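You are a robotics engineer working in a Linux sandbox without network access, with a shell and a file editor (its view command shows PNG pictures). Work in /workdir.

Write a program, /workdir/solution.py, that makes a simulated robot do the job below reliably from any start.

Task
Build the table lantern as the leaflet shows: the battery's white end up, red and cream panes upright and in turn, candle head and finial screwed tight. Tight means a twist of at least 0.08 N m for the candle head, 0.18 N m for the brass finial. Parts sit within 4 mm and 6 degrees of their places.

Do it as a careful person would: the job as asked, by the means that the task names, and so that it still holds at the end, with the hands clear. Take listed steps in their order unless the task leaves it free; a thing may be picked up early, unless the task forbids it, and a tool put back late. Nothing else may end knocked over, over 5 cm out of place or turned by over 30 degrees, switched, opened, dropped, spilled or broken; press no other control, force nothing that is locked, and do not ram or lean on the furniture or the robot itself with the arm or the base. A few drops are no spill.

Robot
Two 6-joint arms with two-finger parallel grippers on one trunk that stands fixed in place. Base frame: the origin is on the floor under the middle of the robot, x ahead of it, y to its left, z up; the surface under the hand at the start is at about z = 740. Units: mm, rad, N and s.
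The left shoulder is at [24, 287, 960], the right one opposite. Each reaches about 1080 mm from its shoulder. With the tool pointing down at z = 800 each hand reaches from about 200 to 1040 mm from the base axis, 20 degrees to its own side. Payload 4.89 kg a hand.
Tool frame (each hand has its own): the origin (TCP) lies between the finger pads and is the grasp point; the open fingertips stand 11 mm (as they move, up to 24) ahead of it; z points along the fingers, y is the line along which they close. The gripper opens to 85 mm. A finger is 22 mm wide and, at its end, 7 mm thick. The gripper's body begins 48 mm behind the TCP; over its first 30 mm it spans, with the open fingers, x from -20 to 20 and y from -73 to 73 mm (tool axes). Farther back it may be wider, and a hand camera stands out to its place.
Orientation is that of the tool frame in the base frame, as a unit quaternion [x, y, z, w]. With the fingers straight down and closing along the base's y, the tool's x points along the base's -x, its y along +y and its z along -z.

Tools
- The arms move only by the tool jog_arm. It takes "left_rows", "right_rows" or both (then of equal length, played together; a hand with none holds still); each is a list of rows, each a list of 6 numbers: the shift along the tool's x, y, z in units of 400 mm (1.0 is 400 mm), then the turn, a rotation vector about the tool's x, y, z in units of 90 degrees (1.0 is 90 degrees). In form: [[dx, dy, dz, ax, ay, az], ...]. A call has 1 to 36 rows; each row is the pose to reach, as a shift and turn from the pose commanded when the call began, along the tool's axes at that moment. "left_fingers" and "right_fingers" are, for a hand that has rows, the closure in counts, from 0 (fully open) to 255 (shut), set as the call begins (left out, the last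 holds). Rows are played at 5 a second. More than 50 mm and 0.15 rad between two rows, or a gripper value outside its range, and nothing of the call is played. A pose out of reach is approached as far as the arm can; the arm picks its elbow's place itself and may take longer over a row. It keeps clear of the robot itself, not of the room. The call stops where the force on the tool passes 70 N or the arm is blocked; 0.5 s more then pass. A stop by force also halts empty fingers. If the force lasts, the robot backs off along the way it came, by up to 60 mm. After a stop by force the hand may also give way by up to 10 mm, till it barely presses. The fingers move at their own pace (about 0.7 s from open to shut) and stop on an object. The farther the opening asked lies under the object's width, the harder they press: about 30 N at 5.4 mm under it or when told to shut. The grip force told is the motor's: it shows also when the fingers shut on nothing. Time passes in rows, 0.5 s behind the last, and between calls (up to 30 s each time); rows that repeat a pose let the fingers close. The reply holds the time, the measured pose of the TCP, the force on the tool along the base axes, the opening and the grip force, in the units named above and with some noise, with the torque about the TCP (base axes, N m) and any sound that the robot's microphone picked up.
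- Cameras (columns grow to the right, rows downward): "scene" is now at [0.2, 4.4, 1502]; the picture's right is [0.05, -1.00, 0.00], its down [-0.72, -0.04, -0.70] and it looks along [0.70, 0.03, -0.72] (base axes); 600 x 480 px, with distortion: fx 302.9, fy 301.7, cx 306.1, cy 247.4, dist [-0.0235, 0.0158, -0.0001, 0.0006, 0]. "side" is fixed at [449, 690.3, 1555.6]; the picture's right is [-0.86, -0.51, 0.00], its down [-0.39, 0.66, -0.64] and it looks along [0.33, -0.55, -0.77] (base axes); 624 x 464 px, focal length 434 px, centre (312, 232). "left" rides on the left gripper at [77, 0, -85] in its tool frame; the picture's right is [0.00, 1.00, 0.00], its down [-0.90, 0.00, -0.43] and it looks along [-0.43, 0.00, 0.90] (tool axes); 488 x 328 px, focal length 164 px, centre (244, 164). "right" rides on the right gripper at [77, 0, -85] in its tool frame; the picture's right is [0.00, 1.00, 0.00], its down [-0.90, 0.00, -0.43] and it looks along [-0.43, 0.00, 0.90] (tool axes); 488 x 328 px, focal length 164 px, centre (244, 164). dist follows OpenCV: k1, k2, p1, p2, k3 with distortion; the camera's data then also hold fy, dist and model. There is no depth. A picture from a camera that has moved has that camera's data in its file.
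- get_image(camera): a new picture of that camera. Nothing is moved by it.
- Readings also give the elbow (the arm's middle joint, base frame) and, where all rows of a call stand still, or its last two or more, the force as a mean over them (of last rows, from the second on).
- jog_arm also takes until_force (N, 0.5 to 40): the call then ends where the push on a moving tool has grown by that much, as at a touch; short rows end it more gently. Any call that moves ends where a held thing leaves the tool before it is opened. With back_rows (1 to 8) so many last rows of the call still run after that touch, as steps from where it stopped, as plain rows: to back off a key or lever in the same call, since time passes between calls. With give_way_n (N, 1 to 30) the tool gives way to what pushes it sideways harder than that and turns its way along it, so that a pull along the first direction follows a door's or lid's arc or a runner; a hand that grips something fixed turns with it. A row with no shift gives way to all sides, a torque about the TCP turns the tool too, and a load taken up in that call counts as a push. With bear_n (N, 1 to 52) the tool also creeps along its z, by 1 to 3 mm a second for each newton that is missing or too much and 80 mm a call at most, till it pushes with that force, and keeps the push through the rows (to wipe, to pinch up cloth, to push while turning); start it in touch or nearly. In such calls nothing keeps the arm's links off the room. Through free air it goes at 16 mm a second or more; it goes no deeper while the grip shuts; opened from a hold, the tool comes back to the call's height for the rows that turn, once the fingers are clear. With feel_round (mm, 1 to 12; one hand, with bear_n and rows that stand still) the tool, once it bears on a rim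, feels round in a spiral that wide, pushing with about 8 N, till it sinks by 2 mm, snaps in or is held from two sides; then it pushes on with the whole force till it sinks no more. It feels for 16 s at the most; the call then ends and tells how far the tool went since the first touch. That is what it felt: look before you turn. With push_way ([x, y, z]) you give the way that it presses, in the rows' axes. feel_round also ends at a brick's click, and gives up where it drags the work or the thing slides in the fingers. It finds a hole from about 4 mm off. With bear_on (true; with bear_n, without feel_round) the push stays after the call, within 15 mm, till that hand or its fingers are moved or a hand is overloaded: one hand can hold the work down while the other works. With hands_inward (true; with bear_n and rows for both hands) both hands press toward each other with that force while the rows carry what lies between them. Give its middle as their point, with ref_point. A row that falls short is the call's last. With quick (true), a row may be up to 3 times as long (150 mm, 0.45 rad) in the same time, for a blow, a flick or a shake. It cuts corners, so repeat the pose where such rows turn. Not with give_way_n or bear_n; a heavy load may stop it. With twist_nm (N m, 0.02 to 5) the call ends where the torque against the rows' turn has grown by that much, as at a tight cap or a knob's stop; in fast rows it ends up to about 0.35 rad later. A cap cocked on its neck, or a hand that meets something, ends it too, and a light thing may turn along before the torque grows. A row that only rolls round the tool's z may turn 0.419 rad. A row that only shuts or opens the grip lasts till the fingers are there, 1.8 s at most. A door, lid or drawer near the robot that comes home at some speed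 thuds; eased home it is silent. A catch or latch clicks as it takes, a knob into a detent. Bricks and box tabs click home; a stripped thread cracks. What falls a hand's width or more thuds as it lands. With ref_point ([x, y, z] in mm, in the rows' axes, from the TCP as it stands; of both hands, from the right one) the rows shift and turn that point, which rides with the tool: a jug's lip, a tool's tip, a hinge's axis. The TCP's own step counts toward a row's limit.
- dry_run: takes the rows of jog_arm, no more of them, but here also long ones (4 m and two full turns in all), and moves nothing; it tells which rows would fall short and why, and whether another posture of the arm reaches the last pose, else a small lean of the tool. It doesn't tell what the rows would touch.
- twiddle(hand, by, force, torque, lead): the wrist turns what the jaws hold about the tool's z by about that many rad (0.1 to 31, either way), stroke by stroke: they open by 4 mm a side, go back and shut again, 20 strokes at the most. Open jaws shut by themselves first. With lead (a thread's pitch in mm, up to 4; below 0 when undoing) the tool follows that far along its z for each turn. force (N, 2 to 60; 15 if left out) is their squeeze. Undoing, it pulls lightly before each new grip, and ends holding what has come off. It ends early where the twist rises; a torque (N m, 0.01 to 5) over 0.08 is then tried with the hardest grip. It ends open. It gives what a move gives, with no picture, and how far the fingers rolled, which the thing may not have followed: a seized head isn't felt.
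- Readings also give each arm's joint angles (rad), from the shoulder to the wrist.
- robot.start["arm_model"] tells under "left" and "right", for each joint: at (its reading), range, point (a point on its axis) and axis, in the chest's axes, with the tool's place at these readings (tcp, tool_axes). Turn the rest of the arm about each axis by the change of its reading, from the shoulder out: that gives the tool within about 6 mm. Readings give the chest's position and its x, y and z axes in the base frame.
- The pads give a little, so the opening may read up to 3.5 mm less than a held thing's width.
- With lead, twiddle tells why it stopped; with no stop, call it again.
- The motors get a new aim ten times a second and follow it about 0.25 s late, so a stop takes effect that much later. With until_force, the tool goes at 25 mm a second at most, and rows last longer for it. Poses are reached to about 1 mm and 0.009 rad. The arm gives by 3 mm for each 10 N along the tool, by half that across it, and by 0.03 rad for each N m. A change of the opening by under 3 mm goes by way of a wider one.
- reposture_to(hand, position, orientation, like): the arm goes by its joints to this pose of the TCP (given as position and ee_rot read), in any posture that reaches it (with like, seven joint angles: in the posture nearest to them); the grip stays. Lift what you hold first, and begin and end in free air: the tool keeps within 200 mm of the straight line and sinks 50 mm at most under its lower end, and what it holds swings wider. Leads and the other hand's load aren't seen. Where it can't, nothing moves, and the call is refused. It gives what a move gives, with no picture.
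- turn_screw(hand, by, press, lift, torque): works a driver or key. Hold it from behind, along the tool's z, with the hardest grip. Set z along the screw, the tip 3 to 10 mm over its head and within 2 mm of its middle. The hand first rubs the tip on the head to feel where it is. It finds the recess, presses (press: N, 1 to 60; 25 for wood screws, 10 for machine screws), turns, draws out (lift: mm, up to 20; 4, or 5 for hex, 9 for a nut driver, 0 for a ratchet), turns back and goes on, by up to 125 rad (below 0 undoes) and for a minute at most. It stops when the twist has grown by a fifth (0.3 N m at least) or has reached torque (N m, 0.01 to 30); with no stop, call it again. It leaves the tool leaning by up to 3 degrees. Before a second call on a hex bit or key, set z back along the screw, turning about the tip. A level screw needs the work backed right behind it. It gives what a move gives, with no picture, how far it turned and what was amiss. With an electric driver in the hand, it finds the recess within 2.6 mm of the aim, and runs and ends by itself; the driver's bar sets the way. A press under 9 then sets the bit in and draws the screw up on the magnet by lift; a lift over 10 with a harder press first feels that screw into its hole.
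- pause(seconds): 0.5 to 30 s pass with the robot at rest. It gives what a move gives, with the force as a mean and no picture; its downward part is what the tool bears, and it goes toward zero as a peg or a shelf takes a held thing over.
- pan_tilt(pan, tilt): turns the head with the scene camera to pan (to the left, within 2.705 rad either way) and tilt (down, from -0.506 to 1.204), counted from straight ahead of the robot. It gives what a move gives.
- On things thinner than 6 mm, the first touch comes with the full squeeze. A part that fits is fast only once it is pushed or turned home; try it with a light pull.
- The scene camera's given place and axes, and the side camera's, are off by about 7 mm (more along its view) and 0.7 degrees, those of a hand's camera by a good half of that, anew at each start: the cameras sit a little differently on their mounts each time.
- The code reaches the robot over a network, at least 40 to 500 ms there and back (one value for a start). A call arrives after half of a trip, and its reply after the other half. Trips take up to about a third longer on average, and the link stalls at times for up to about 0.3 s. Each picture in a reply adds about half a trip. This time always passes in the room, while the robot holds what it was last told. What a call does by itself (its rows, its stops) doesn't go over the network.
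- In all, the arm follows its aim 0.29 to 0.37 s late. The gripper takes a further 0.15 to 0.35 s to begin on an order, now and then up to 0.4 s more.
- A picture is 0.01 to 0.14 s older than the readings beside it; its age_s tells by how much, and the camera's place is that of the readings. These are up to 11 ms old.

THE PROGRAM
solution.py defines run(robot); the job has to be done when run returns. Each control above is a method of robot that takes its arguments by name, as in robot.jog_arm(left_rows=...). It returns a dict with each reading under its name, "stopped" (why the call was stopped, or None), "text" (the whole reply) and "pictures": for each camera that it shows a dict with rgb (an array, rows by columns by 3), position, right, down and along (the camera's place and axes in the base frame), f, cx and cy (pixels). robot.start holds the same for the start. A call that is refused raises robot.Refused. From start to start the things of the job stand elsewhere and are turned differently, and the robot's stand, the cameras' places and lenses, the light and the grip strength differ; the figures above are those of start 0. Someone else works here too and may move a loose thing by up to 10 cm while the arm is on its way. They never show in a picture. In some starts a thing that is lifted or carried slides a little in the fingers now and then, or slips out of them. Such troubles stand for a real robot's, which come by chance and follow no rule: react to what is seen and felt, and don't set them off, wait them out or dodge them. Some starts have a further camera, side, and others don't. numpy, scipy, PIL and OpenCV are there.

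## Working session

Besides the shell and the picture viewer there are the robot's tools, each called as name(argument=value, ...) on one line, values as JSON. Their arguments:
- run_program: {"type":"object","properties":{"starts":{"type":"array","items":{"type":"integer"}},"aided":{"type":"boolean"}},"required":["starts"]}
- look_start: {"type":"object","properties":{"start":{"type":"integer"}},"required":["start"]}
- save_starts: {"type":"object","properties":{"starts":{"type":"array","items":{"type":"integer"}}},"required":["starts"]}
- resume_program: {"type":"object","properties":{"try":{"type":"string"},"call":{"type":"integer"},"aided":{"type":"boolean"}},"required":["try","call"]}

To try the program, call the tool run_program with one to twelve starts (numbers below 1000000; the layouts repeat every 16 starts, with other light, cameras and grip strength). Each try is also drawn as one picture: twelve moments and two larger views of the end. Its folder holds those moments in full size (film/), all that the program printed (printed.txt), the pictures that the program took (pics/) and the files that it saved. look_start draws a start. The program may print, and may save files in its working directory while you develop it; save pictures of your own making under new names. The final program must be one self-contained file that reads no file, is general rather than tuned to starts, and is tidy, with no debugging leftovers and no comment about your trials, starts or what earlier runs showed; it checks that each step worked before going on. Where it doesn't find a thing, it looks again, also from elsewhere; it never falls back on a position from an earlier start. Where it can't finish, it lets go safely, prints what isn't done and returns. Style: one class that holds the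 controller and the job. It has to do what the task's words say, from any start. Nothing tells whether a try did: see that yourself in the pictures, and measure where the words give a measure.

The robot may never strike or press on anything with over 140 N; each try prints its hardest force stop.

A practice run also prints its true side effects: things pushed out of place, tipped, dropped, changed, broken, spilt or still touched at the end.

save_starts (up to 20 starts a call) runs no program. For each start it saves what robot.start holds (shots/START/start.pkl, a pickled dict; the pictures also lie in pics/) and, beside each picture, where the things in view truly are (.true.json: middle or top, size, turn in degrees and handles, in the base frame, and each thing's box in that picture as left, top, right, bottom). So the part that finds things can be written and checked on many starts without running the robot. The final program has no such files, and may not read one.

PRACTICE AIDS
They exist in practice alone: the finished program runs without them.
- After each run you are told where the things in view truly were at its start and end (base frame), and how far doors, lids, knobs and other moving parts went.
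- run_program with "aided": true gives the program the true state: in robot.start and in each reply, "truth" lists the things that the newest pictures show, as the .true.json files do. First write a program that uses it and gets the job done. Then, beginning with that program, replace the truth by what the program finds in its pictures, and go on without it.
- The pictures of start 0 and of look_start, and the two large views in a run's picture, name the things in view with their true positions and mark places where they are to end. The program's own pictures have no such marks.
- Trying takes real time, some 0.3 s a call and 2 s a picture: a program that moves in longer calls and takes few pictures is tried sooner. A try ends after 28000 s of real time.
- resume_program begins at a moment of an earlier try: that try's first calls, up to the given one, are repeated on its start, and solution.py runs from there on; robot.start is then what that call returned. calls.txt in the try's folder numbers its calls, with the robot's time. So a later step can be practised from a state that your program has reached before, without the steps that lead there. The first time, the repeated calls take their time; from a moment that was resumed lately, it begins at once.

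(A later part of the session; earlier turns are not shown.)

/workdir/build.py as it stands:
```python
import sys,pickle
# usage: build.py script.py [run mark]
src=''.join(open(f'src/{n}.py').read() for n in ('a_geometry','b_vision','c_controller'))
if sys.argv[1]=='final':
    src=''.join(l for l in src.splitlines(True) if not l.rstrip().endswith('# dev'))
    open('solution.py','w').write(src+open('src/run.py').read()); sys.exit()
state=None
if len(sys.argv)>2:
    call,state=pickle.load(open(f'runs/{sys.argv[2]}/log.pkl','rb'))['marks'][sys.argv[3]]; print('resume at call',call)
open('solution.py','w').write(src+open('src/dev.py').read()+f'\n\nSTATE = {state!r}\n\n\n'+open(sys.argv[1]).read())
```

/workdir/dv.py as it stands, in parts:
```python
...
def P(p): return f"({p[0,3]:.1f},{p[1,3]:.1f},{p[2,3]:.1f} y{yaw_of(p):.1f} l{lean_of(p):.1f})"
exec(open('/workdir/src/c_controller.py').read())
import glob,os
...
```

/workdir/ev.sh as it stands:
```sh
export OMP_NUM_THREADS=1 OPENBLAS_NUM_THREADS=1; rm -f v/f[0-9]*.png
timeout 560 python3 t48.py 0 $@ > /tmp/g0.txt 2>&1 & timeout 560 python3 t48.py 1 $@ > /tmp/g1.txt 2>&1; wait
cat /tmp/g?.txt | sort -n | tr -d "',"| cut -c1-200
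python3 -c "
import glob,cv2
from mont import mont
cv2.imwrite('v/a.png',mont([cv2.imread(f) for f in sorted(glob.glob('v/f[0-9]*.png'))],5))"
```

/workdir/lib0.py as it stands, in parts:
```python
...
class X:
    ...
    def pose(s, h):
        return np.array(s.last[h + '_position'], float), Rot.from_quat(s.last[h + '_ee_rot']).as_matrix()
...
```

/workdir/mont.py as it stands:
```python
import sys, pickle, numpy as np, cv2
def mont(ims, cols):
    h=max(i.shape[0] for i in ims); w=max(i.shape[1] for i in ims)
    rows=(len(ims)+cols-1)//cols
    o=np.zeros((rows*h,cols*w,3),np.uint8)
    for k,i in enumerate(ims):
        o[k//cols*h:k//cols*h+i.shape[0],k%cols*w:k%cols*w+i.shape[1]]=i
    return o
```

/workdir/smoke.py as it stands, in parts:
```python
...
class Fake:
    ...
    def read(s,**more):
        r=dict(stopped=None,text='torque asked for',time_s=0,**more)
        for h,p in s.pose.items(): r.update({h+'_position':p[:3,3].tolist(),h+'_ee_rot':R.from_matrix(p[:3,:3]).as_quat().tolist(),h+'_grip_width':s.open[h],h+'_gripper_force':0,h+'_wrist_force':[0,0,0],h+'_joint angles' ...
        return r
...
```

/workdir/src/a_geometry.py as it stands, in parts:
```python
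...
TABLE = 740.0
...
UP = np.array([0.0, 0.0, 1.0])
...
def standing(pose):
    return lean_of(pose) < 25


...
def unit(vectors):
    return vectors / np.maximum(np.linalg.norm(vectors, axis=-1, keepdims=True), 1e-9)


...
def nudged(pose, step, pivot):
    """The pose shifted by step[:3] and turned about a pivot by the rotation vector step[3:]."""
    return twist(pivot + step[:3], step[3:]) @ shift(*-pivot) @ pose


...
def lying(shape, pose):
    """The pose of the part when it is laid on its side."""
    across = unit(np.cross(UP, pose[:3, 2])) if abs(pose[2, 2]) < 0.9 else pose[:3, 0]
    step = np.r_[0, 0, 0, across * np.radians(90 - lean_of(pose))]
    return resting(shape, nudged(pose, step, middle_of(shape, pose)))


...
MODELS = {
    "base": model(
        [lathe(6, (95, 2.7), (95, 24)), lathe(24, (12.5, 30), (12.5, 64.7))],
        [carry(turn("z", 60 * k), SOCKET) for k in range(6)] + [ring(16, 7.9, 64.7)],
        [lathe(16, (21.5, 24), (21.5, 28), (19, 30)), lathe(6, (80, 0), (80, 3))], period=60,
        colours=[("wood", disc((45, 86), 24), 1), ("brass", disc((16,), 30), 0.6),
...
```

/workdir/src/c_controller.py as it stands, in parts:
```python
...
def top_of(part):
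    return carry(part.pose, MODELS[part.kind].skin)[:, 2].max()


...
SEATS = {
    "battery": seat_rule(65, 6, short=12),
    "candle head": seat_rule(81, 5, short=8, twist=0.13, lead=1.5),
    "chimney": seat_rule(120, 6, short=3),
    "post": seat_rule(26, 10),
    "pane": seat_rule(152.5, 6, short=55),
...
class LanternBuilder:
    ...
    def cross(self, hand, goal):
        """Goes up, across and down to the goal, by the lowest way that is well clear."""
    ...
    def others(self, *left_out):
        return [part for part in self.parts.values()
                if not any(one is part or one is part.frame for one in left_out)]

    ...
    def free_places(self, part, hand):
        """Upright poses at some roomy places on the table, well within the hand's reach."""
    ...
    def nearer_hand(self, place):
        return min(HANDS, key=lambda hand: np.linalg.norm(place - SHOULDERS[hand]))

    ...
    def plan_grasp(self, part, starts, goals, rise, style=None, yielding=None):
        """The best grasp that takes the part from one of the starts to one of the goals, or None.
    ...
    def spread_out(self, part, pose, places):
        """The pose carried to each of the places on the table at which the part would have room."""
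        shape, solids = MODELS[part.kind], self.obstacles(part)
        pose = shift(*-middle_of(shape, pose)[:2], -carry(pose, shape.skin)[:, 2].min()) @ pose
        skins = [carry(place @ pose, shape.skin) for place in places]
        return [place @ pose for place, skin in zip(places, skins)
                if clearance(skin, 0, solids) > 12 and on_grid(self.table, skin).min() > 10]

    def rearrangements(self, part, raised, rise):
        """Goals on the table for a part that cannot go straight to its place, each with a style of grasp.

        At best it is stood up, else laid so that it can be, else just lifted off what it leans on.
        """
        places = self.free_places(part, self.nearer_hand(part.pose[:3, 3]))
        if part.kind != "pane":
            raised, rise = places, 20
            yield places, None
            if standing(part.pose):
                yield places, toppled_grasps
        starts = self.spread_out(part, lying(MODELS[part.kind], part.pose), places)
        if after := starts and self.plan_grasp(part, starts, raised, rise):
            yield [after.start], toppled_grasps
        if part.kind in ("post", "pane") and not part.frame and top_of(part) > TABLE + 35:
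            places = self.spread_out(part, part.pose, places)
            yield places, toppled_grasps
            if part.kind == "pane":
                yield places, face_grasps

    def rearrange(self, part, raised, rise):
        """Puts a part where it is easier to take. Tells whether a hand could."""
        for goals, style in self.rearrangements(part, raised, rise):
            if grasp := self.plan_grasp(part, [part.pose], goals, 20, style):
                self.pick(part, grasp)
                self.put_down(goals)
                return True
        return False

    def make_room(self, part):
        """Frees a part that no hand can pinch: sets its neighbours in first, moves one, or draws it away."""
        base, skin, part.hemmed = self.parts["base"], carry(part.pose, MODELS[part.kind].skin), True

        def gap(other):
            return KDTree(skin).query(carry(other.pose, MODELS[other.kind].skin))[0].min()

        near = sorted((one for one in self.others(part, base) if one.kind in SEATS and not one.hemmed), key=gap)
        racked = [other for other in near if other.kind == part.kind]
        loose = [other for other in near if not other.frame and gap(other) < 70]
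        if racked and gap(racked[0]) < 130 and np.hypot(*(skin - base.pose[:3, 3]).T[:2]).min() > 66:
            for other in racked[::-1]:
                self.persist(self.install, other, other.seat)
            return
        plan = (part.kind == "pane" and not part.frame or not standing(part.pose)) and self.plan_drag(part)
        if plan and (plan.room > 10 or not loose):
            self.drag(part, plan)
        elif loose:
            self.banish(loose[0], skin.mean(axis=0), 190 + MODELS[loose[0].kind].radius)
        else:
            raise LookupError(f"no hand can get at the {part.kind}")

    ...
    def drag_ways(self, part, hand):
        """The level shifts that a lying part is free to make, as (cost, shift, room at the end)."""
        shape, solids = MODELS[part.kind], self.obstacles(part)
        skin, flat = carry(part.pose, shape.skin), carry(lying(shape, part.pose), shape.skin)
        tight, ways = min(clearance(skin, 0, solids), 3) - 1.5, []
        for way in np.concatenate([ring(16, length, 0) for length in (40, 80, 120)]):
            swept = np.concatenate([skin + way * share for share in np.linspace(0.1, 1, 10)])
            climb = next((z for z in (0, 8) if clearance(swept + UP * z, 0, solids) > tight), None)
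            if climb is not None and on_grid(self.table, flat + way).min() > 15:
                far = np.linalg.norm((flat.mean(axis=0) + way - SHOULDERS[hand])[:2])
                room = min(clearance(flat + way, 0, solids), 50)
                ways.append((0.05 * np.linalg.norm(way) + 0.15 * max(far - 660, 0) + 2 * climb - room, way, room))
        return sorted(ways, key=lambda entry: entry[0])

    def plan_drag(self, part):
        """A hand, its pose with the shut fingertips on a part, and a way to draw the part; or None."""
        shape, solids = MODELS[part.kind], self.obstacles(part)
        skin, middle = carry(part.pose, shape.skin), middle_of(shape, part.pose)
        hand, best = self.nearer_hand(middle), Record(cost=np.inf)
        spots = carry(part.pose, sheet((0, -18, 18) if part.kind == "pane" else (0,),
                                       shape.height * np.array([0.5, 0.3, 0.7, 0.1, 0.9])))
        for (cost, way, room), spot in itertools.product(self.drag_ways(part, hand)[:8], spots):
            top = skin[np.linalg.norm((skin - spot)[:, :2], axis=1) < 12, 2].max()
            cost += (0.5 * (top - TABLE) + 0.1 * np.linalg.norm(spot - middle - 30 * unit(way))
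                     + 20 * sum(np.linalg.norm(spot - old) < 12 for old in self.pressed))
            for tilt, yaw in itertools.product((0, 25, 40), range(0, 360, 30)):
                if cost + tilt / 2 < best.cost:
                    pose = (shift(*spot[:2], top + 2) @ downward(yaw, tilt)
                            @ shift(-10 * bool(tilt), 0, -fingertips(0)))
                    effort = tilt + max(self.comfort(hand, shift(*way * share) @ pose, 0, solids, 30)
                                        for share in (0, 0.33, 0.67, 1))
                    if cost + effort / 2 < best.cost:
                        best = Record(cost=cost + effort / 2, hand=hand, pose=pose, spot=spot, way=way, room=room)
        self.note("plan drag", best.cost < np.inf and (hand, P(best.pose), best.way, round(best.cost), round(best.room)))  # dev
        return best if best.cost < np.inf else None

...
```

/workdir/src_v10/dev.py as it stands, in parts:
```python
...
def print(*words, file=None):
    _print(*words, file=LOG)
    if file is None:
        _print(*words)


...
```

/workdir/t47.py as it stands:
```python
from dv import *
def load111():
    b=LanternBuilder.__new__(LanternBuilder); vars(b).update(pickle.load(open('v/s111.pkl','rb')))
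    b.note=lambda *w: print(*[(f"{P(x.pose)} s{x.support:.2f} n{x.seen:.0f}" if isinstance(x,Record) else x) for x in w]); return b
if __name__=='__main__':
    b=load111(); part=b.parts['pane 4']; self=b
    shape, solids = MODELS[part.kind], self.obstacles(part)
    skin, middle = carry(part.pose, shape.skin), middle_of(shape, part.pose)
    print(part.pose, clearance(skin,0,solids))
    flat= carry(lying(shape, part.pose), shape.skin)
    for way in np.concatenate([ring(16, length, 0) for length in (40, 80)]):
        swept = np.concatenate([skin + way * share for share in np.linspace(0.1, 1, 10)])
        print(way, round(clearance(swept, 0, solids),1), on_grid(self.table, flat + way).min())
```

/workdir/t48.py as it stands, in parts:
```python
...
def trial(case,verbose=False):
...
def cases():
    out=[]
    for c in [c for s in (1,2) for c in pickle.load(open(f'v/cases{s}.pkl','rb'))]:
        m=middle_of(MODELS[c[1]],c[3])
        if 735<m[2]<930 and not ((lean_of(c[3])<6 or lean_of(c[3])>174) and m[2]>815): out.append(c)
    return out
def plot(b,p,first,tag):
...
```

```bash
cd /workdir && grep -n "def lying" -B22 -A22 src/a_geometry.py src/b_vision.py | cut -d- -f3- | head -80; grep -n "def straight_way" -A22 src/a_geometry.py; grep -n "def nudged" -A6 src/a_geometry.py; grep -n "def standing" -A4 src/a_geometry.py
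```

```text
def middle_of(shape, pose):
    return carry(pose, (0, 0, shape.height / 2))


def flipped(shape, pose):
    """The pose with the part's two ends swapped."""
    return pose @ shift(z=shape.height) @ turn("x", 180)


def resting(shape, pose):
    """The pose, tipped and lowered so that the part rests on the table on a face that can bear it."""
    corners, centre = np.concatenate(shape.solids), shape.skin.mean(axis=0)
    faces = planes_of(corners)
    feet = centre - faces[:, :3] * (faces[:, :3] @ centre + faces[:, 3])[:, None]
    normals = faces[distances(feet, [faces])[0] < 0.05, :3] @ pose[:3, :3].T
    tip = np.cross(normals[normals[:, 2].argmin()], -UP)
    pose = nudged(pose, np.r_[0, 0, 0, unit(tip) * np.arcsin(np.linalg.norm(tip))], middle_of(shape, pose))
    return shift(z=TABLE - carry(pose, corners)[:, 2].min()) @ pose


src/a_geometry.py:197:def lying(shape, pose):
    """The pose of the part when it is laid on its side."""
    across = unit(np.cross(UP, pose[:3, 2])) if abs(pose[2, 2]) < 0.9 else pose[:3, 0]
    step = np.r_[0, 0, 0, across * np.radians(90 - lean_of(pose))]
    return resting(shape, nudged(pose, step, middle_of(shape, pose)))


def assembly(frame, members):
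    """One model of a frame and the parts in it, which are given as (model, pose in the frame)."""
    members = [(frame, np.eye(4)), *members]
    whole = Record(**vars(frame))
    for field in ("points", "skin"):
        setattr(whole, field, np.concatenate([carry(pose, getattr(shape, field))
                                              for shape, pose in members]))
    for field in ("tangents", "one", "other"):
        setattr(whole, field, np.concatenate([getattr(shape, field) @ pose[:3, :3].T
                                              for shape, pose in members]))
    whole.planes = [planes for shape, pose in members for planes in carried_planes(shape, pose)]
    top = max((index for index, (shape, _) in enumerate(members) if shape.radius > 50), default=0)
    whole.colours = [(colour, carry(pose, probes), weight / (len(members) - 1 if index > top else 1))
                     for index, (shape, pose) in enumerate(members) if index >= top
                     for colour, probes, weight in shape.colours]
    whole.height = whole.skin[:, 2].max()
424:def straight_way(hand, start, goal, step):
425-    """Poses from start to goal, eased at both ends, turning the way that the wrist allows."""
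426-    first, last = posture(hand, start), posture(hand, goal)
427-    spin = wrap(yaw_of(goal) - yaw_of(start))
428-    spin += 360 * round((last.roll + last.heading - first.roll - first.heading - spin) / 360)
429-    rest = rotvec_of(inverse(turn("z", spin) @ start) @ goal)
430-    offset = goal[:3, 3] - start[:3, 3]
431-    rows = max(np.linalg.norm(offset) / step, (np.radians(abs(spin)) + np.linalg.norm(rest)) / 0.14)
432-    count = int(rows) + (3 if rows > 1 else 1)
433-    paces = np.minimum(np.minimum(np.arange(count), np.arange(count)[::-1]) + 1, 3)
434-    paces = paces if count > 4 else np.ones(count)
435-    return [nudged(start, np.r_[offset * t, 0, 0, np.radians(spin) * t], start[:3, 3])
436-            @ twist((0, 0, 0), rest * t) for t in np.cumsum(paces) / paces.sum()]
437-
438-
439-def distances(points, solids):
440-    """How far at least each point (columns) is outside each convex solid (rows)."""
441-    if not solids:
442-        return np.full((1, len(points)), np.inf)
443-    planes = np.concatenate(solids)
444-    firsts = np.cumsum([0] + [len(solid) for solid in solids[:-1]])
445-    return np.maximum.reduceat(planes[:, :3] @ points.T + planes[:, 3:], firsts)
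446-
81:def nudged(pose, step, pivot):
82-    """The pose shifted by step[:3] and turned about a pivot by the rotation vector step[3:]."""
83-    return twist(pivot + step[:3], step[3:]) @ shift(*-pivot) @ pose
84-
85-
86-def downward(yaw=0.0, tilt=0.0):
87-    """Tool axes with the fingers down, tilted away from the side that the camera is on."""
65:def standing(pose):
66-    return lean_of(pose) < 25
67-
68-
69-def wrap(degrees, period=360.0):
```

```bash
cd /workdir && sleep 45; cat /tmp/g0.txt /tmp/g1.txt | sort -n | tr -d "'," | cut -c1-150 | grep -v " ok " ; cat /tmp/g0.txt /tmp/g1.txt | wc -l; pgrep -f t48.py; python3 - <<'EOF'
import re
p='src/a_geometry.py'; s=open(p).read()
s=s.replace('''def assembly(frame, members):''','''def tipped(pose, limit):
    """A pane's pose, tipped toward lying on its face by at most so many degrees."""
    normal = pose[:3, 1] * np.copysign(1, pose[2, 1])
    angle = min(np.arccos(min(normal[2], 1)), np.radians(limit))
    return nudged(pose, np.r_[0, 0, 0, unit(np.cross(normal, UP)) * angle], pose[:3, 3])


def assembly(frame, members):''',1)
open(p,'w').write(s)
p='src/c_controller.py'; s=open(p).read()
old=s[s.index('    def rearrangements('):s.index('    def rearrange(')]
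new='''    def rearrangements(self, part, raised, rise):
        """Goals on the table for a part that cannot go straight to its place, each with a style of grasp.

        At best it is stood up, else laid so that it can be, else just lifted off what it leans on.
        """
        places, pane = self.free_places(part, self.nearer_hand(part.pose[:3, 3])), part.kind == "pane"
        if not pane:
            raised, rise = places, 20
            yield places, None
            if standing(part.pose):
                yield places, toppled_grasps
        flat = lying(MODELS[part.kind], tipped(part.pose, 90) if pane else part.pose)
        starts = self.spread_out(part, flat, places)
        if after := starts and self.plan_grasp(part, starts, raised, rise):
            yield [after.start], toppled_grasps
        if part.frame or top_of(part) < TABLE + 35:
            return
        if pane:
            places = self.spread_out(part, tipped(part.pose, 30), places)
            yield places, toppled_grasps
            yield places, face_grasps
        elif part.kind == "post" and not standing(part.pose):
            yield self.spread_out(part, part.pose, places), toppled_grasps

'''
s=s.replace(old,new)
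s=s.replace('''        near = sorted((one for one in self.others(part, base) if one.kind in SEATS and not one.hemmed), key=gap)
''','''        near = [other for other in self.others(part, base) if other.kind in SEATS and not other.hemmed]
        near.sort(key=gap)
''')
s=s.replace('''                ways.append((0.05 * np.linalg.norm(way) + 0.15 * max(far - 660, 0) + 2 * climb - room, way, room))
''','''                cost = 0.05 * np.linalg.norm(way) + 0.15 * max(far - 660, 0) + 2 * climb - room
                ways.append((cost, way, room))
''')
s=s.replace('''                        best = Record(cost=cost + effort / 2, hand=hand, pose=pose, spot=spot, way=way, room=room)
''','''                        best = Record(cost=cost + effort / 2, hand=hand, pose=pose, spot=spot, way=way,
                                      room=room)
''')
open(p,'w').write(s)
EOF
grep -n "def unit" -A4 src/a_geometry.py; bash ev.sh 9 12 44 46 62 64 72 127
```

```text
9 pane (903.8-13.9770.0 y-16.8 l90.0) 0.01 FAIL no hand can take the pane to its place [in in in pick put pick put pick put pick put pick put pick put
44 pane (787.0-90.2769.2 y-30.3 l76.9) -0.01 FAIL no hand can take the pane to its place [pick put pick put pick put pick put pick put pick put pick p
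46 pane (900.423.7797.7 y-12.3 l103.1) -0.04 FAIL no hand can take the pane to its place [pick put pick put pick put pick put pick put pick put pick p
64 pane (786.8-36.0770.0 y-12.9 l90.0) 0.0 FAIL no hand can take the pane to its place [pick put pick put pick put pick put pick put pick put pick put
72 pane (857.8-117.9770.0 y-3.5 l90.0) -0.01 FAIL no hand can take the pane to its place [pick put pick put pick put pick put pick put pick put pick p
90 pane (780.384.4759.4 y178.5 l90.0) -0.81 FAIL no hand can take the pane to its place [drag drag drag drag drag drag drag] 14 []
115 pane (723.174.6855.3 y6.8 l75.8) 0.89 FAIL no hand can get at the pane [] 1 [post 1 post 2 post 4 pane 2 chimney]
147 pane (701.416.7770.1 y5.1 l90.0) 0.05 FAIL no hand can take the pane to its place [pick put pick put pick put pick put pick put pick put pick put]
179 pane (907.65.5769.6 y87.6 l102.4) -0.98 FAIL no hand can get at the pane [in in in] 9 [pane rack]
181 pane (914.221.8770.0 y-7.1 l90.0) 0.0 FAIL no hand can take the pane to its place [in in in in pick put pick put pick put pick put pick put pick p
155
3680
3681
3682
3683
73:def unit(vectors):
74-    return vectors / np.maximum(np.linalg.norm(vectors, axis=-1, keepdims=True), 1e-9)
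75-
76-
77-def ramp(values, low, high):


9 pane (903.8-13.9770.0 y-16.8 l90.0) 0.01 ok [in in in pick put pick] 3 
12 pane (826.9-12.1766.4 y-44.3 l56.3) 0.82 ok [in in in in drag move roof drag pick] 90 
44 pane (787.0-90.2769.2 y-30.3 l76.9) -0.01 ok [pick put pick] 2 
46 pane (900.423.7797.7 y-12.3 l103.1) -0.04 ok [pick put pick] 5 
62 pane (744.3-7.0778.1 y145.5 l98.6) 0.9 ok [in in drag move roof drag pick] 84 
64 pane (786.8-36.0770.0 y-12.9 l90.0) 0.0 ok [pick put pick] 2 
72 pane (857.8-117.9770.0 y-3.5 l90.0) -0.01 ok [pick put pick] 3 
120 pane (668.3-124.2749.5 y-2.2 l92.2) 0.99 ok [pick] 1 
122 post (698.4280.8740.4 y122.9 l1.8) 0.03 ok [pick] 0 
124 pane (769.3-82.2742.0 y-13.4 l90.0) -1.0 ok [pick put pick] 2 
126 pane (673.9-143.8748.8 y-24.1 l90.0) 0.97 ok [pick] 1 
127 pane (873.8-66.2768.7 y-12.2 l90.0) 0.36 ok [pick put pick] 2 
128 pane (789.0-45.0755.1 y23.4 l90.0) -0.9 ok [in in in in move roof drag pick] 56 
195 pane (706.2125.8841.9 y26.4 l17.9) 0.26 ok [pick] 0 
197 pane (653.459.7764.2 y-49.5 l7.2) 0.13 ok [pick] 1 
199 pane (757.1248.5779.2 y-78.8 l103.6) -0.93 ok [pick put pick] 3 
201 pane (796.1-43.7742.0 y-119.0 l90.0) 1.0 ok [pick] 1 
203 pane (723.4-131.8750.5 y-106.1 l90.0) 0.96 ok [pick] 1 
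205 pane (806.175.0769.9 y-1.4 l99.9) 0.96 ok [pick put pick] 7 
207 post (745.2321.6749.0 y-132.0 l90.0) -0.0 ok [drag pick put pick] 4 
209 pane (775.5-33.5775.2 y-77.5 l103.5) 0.96 ok [in in drag drag pick put pick] 21 
211 pane (641.5181.7765.3 y47.2 l100.5) 0.98 ok [move finial pick] 5 
213 post (651.552.2783.3 y-66.8 l103.7) -0.97 ok [pick put pick] 2 
215 post (709.9253.3740.1 y166.3 l0.4) -0.01 ok [pick] 0 
217 pane (639.6261.7764.5 y-19.3 l100.4) -0.98 ok [move crown pick put pick] 23 Traceback (most recent call last):
  File "<string>", line 4, in <module>
    cv2.imwrite('v/a.png',mont([cv2.imread(f) for f in sorted(glob.glob('v/f[0-9]*.png'))],5))
                          ~~~~^^^^^^^^^^^^^^^^^^^^^^^^^^^^^^^^^^^^^^^^^^^^^^^^^^^^^^^^^^^^^^^
  File "/workdir/mont.py", line 3, in mont
    h=max(i.shape[0] for i in ims); w=max(i.shape[1] for i in ims)
ValueError: max() iterable argument is empty
```

```bash
cd /workdir && pkill -f t48.py; export OMP_NUM_THREADS=1 OPENBLAS_NUM_THREADS=1; cat > t49.py <<'EOF'
from t48 import *
C=cases(); k=int(sys.argv[1]); res,steps,b,p=trial(C[k],True); print(res,steps)
cv2.imwrite(f'v/f{k:03d}.png',plot(b,p,C[k][3],k))
EOF
(python3 t49.py 90 > /tmp/h0.txt 2>&1; cp log.txt /tmp/l0.txt) ; cat /tmp/h0.txt | cut -c1-200 | tail -40; python3 t49.py 179 2>&1 | cut -c1-200 | tail -20; python3 -c "
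import glob,cv2
from mont import mont
cv2.imwrite('v/a.png',mont([cv2.imread(f) for f in sorted(glob.glob('v/f[0-9]*.png'))],5))"
```

```text
plan pane 1 2 False
plan pane 14 2 ('left', '(0.0,-20.0,108.5 y-90.0 l120.0)', '(619.0,366.2,762.0 y-1.5 l150.0)', 47)
plan pane 1 1 False
plan pane 1 13 False
plan pane 1 13 False
plan drag ('left', '(868.2,96.7,778.1 y-90.0 l180.0)', array([  0., 120.,   0.]), -2, 42)
  now (780.1,199.1,742.0 y178.4 l90.0)
plan pane 1 2 False
plan pane 14 2 ('left', '(-0.0,-20.0,108.5 y-90.0 l120.0)', '(619.0,366.3,762.0 y-1.6 l150.0)', 47)
plan pane 1 1 False
plan drag ('left', '(843.1,215.3,766.3 y-0.0 l180.0)', array([15.31, 36.96,  0.  ]), -23, 50)
  now (795.5,236.1,742.0 y178.4 l90.0)
plan pane 1 2 False
plan pane 14 2 ('left', '(0.0,-20.0,108.5 y-90.0 l120.0)', '(619.0,366.3,762.0 y-1.6 l150.0)', 47)
plan pane 1 1 False
plan drag ('left', '(857.4,216.3,766.3 y-0.0 l180.0)', array([ -0., -40.,   0.]), -21, 50)
  now (795.5,196.1,742.0 y178.4 l90.0)
plan pane 1 2 False
plan pane 14 2 ('left', '(0.0,-20.0,108.5 y-90.0 l120.0)', '(619.0,366.3,762.0 y-1.6 l150.0)', 47)
plan pane 1 1 False
plan drag ('left', '(883.4,211.6,766.3 y-0.0 l180.0)', array([ 0., 40.,  0.]), -21, 50)
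  now (795.5,236.1,742.0 y178.4 l90.0)
plan pane 1 2 False
plan pane 14 2 ('left', '(0.0,-20.0,108.5 y-90.0 l120.0)', '(619.0,366.3,762.0 y-1.6 l150.0)', 47)
plan pane 1 1 False
plan drag ('left', '(857.9,234.3,766.3 y-0.0 l180.0)', array([ -0., -40.,   0.]), -20, 50)
  now (795.5,196.0,742.0 y178.4 l90.0)
plan pane 1 2 False
plan pane 14 2 ('left', '(0.0,-20.0,108.5 y-90.0 l120.0)', '(619.0,366.3,762.0 y-1.6 l150.0)', 47)
plan pane 1 1 False
plan drag ('left', '(857.9,194.3,766.3 y-0.0 l180.0)', array([ 0., 40.,  0.]), -21, 50)
  now (795.5,236.0,742.0 y178.4 l90.0)
plan pane 1 2 False
plan pane 14 2 ('left', '(0.0,-20.0,108.5 y-90.0 l120.0)', '(619.0,366.3,762.0 y-1.6 l150.0)', 47)
plan pane 1 1 False
plan drag ('left', '(882.9,233.6,766.3 y-0.0 l180.0)', array([ -0., -40.,   0.]), -19, 50)
  now (795.5,196.0,742.0 y178.4 l90.0)
FAIL no hand can take the pane to its place ['drag', 'drag', 'drag', 'drag', 'drag', 'drag', 'drag']
plan pane 1 2 False
plan pane 38 2 ('right', '(-0.0,-19.1,106.8 y-90.0 l105.0)', '(599.1,270.9,761.1 y-35.8 l165.0)', 38)
plan pane 1 1 False
  now (907.7,5.5,770.0 y91.1 l102.8)
plan pane 1 2 False
plan pane 38 2 ('right', '(-0.0,-19.1,106.8 y-90.0 l105.0)', '(599.0,270.9,761.1 y-35.7 l165.0)', 38)
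plan pane 1 1 False
plan drag False
FAIL no hand can get at the pane ['in', 'in', 'in']
```

View /workdir/v/a.png

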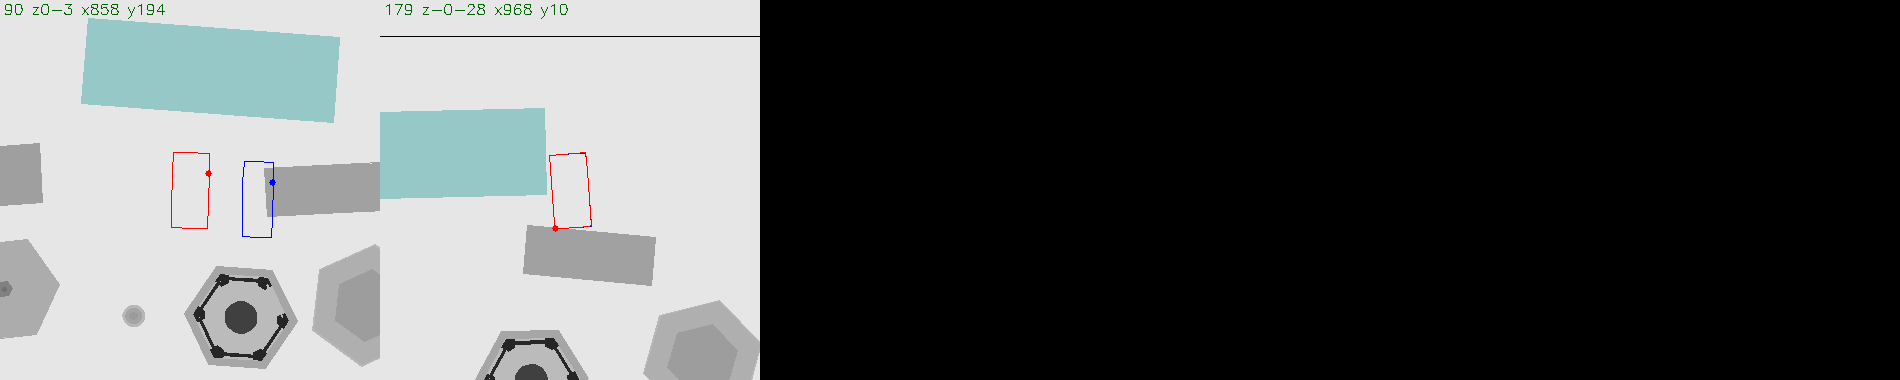

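```bash
cd /workdir && export OMP_NUM_THREADS=1 OPENBLAS_NUM_THREADS=1; python3 - <<'EOF'
p='src/c_controller.py'; s=open(p).read()
s=s.replace('''            yield [after.start], toppled_grasps
        if part.frame or''','''            yield [after.start], toppled_grasps
            yield starts, toppled_grasps
        if part.frame or''')
open(p,'w').write(s)
EOF
python3 t49.py 90 2>&1 | cut -c1-200 | tail -12 & (python3 build.py final; awk 'length>110' solution.py; timeout 300 python3 smoke.py 035_start106 2>&1 | tail -3); wait; timeout 250 python3 t47.py 2>&1 | tail -12 | cut -c1-200
```

```text
plan pane 1 14 False
plan pane 1 13 False
plan pane 1 13 False
plan drag ('left', '(868.2,96.7,778.1 y-90.0 l180.0)', array([  0., 120.,   0.]), -2, 42)
  now (780.1,199.1,742.0 y178.4 l90.0)
plan pane 1 2 False
plan pane 14 2 ('left', '(-0.0,-20.0,108.5 y-90.0 l120.0)', '(619.0,366.3,762.0 y-1.6 l150.0)', 47)
plan pane 1 1 False
plan pane 1 14 ('left', '(-0.0,-16.8,105.0 y90.0 l90.0)', '(885.1,196.2,758.8 y-1.6 l180.0)', 1)
  now (666.9,363.0,742.0 y158.5 l90.0)
plan pane 1 2 ('left', '(0.0,-20.0,108.5 y-90.0 l120.0)', '(767.8,323.0,762.0 y158.4 l150.0)', 51)
ok ['drag', 'pick', 'put', 'pick']
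The lantern is built.
[ 0. 80.  0.] -6.5 30.0
[-30.61  73.91   0.  ] -6.3 0.0
[-56.57  56.57   0.  ] -3.7 -25.0
[-73.91  30.61   0.  ] -1.4 -45.0
[-80.   0.   0.] 3.8 -50.0
[-73.91 -30.61   0.  ] 2.5 -45.0
[-56.57 -56.57   0.  ] -9.0 -25.0
[-30.61 -73.91   0.  ] -9.0 0.0
[ -0. -80.   0.] -8.8 30.0
[ 30.61 -73.91   0.  ] -7.6 60.0
[ 56.57 -56.57   0.  ] -4.1 90.0
[ 73.91 -30.61   0.  ] -2.9 105.0
```

```bash
cd /workdir && export OMP_NUM_THREADS=1 OPENBLAS_NUM_THREADS=1; rm -rf src_v11; cp -r src src_v11; python3 build.py s12.py; cat smoke.py | head -60; timeout 200 python3 smoke.py 035_start106 2>&1 | tail -5 | cut -c1-200; grep -n "DROP\|FOUND\|Trace" log.txt | head
```

```text
# smoke.py RUN : plays solution.py against a fake robot that shows the recorded pictures of RUN
import sys,os,glob,pickle,numpy as np,cv2,tempfile
from scipy.spatial.transform import Rotation as R
run=glob.glob(f'/workdir/runs/{sys.argv[1]}*')[0]
S=pickle.load(open(run+'/log.pkl','rb'))['shots']
F=sorted([f for f in glob.glob(run+'/pics/*.png') if f.endswith(('left.png','right.png'))],key=lambda f:int(os.path.basename(f).split('_')[0]))[-len(S):]
src=open('/workdir/solution.py').read(); os.makedirs('/tmp/smoke'+sys.argv[1],exist_ok=True); os.chdir('/tmp/smoke'+sys.argv[1])
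G={'__name__':'solution'}; exec(compile(src,'solution.py','exec'),G)
class Fake:
    class Refused(Exception): pass
    def __init__(s):
        s.pose={h:G['shift'](540,y,1090)@G['downward']() for h,y in (('left',150),('right',-310))}; s.open={'left':85,'right':85}; s.k=0; s.start=s.read()
    def read(s,**more):
        r=dict(stopped=None,text='torque asked for',time_s=0,**more)
        for h,p in s.pose.items(): r.update({h+'_position':p[:3,3].tolist(),h+'_ee_rot':R.from_matrix(p[:3,:3]).as_quat().tolist(),h+'_grip_width':s.open[h],h+'_gripper_force':0,h+'_wrist_force':[0,0,0],h+'_joint angles':[0]*7})
        return r
    def jog_arm(s,**a):
        stop=None
        for h in s.pose:
            rows=a.get(h+'_rows')
            if not rows: continue
            assert len(rows)<=36; p0=s.pose[h]; last=p0
            for row in rows:
                p=p0@G['twist'](np.array(row[:3])*400,np.array(row[3:])*np.pi/2); d=np.linalg.inv(last)@p; last=p
                assert np.linalg.norm(d[:3,3])<50.01 and np.linalg.norm(G['rotvec_of'](d))<0.1501,(d,)
            s.pose[h]=last; f=sys._getframe(); names={}
            while f: names.setdefault(f.f_code.co_name,f); f=f.f_back
            if h+'_fingers' in a:
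                s.open[h]=85.5*(1-a[h+'_fingers']/255)
                if a[h+'_fingers']==255: s.open[h]=names['pinch'].f_locals['grasp'].width if 'pinch' in names else 4 if 'regrip' in names else 0
            if 'lower' in names and names['lower'].f_locals['depth']>9.5:
                s.pose[h]=G['shift'](z=8)@last; stop='touch'
        return {**s.read(),'stopped':stop}
    def twiddle(s,**a): return s.read()
    def get_image(s,camera):
        want=s.pose[camera]@G['CAMERA_MOUNT']
        ks=[k for k in range(max(0,s.k-3),min(len(S),s.k+14)) if S[k]['hand']==camera] or [k for k in range(len(S)) if S[k]['hand']==camera]
        k=min(ks,key=lambda k:np.linalg.norm((S[k]['told']-want)[:3,3])+60*np.linalg.norm((S[k]['told']-want)[:3,:3])+3*abs(k-s.k)+(S[k]['opening']-s.open[camera])**2/30); s.k=k+1; t=S[k]['told']
        return s.read(pictures={camera:dict(rgb=cv2.imread(F[k])[:,:,::-1],right=t[:3,0],down=t[:3,1],along=t[:3,2],position=t[:3,3],f=S[k]['f'],cx=S[k]['centre'][0]+.5,cy=S[k]['centre'][1]+.5)})
G['run'](Fake())
the post was dropped on purpose; looking again
the pane was dropped on purpose; looking again
the pane is not in its rack; looking again
Not finished: the pane was not found. Not set in: 2 x pane, 1 x crown, 1 x roof, 1 x finial.
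DONE 560 cpu 134
```

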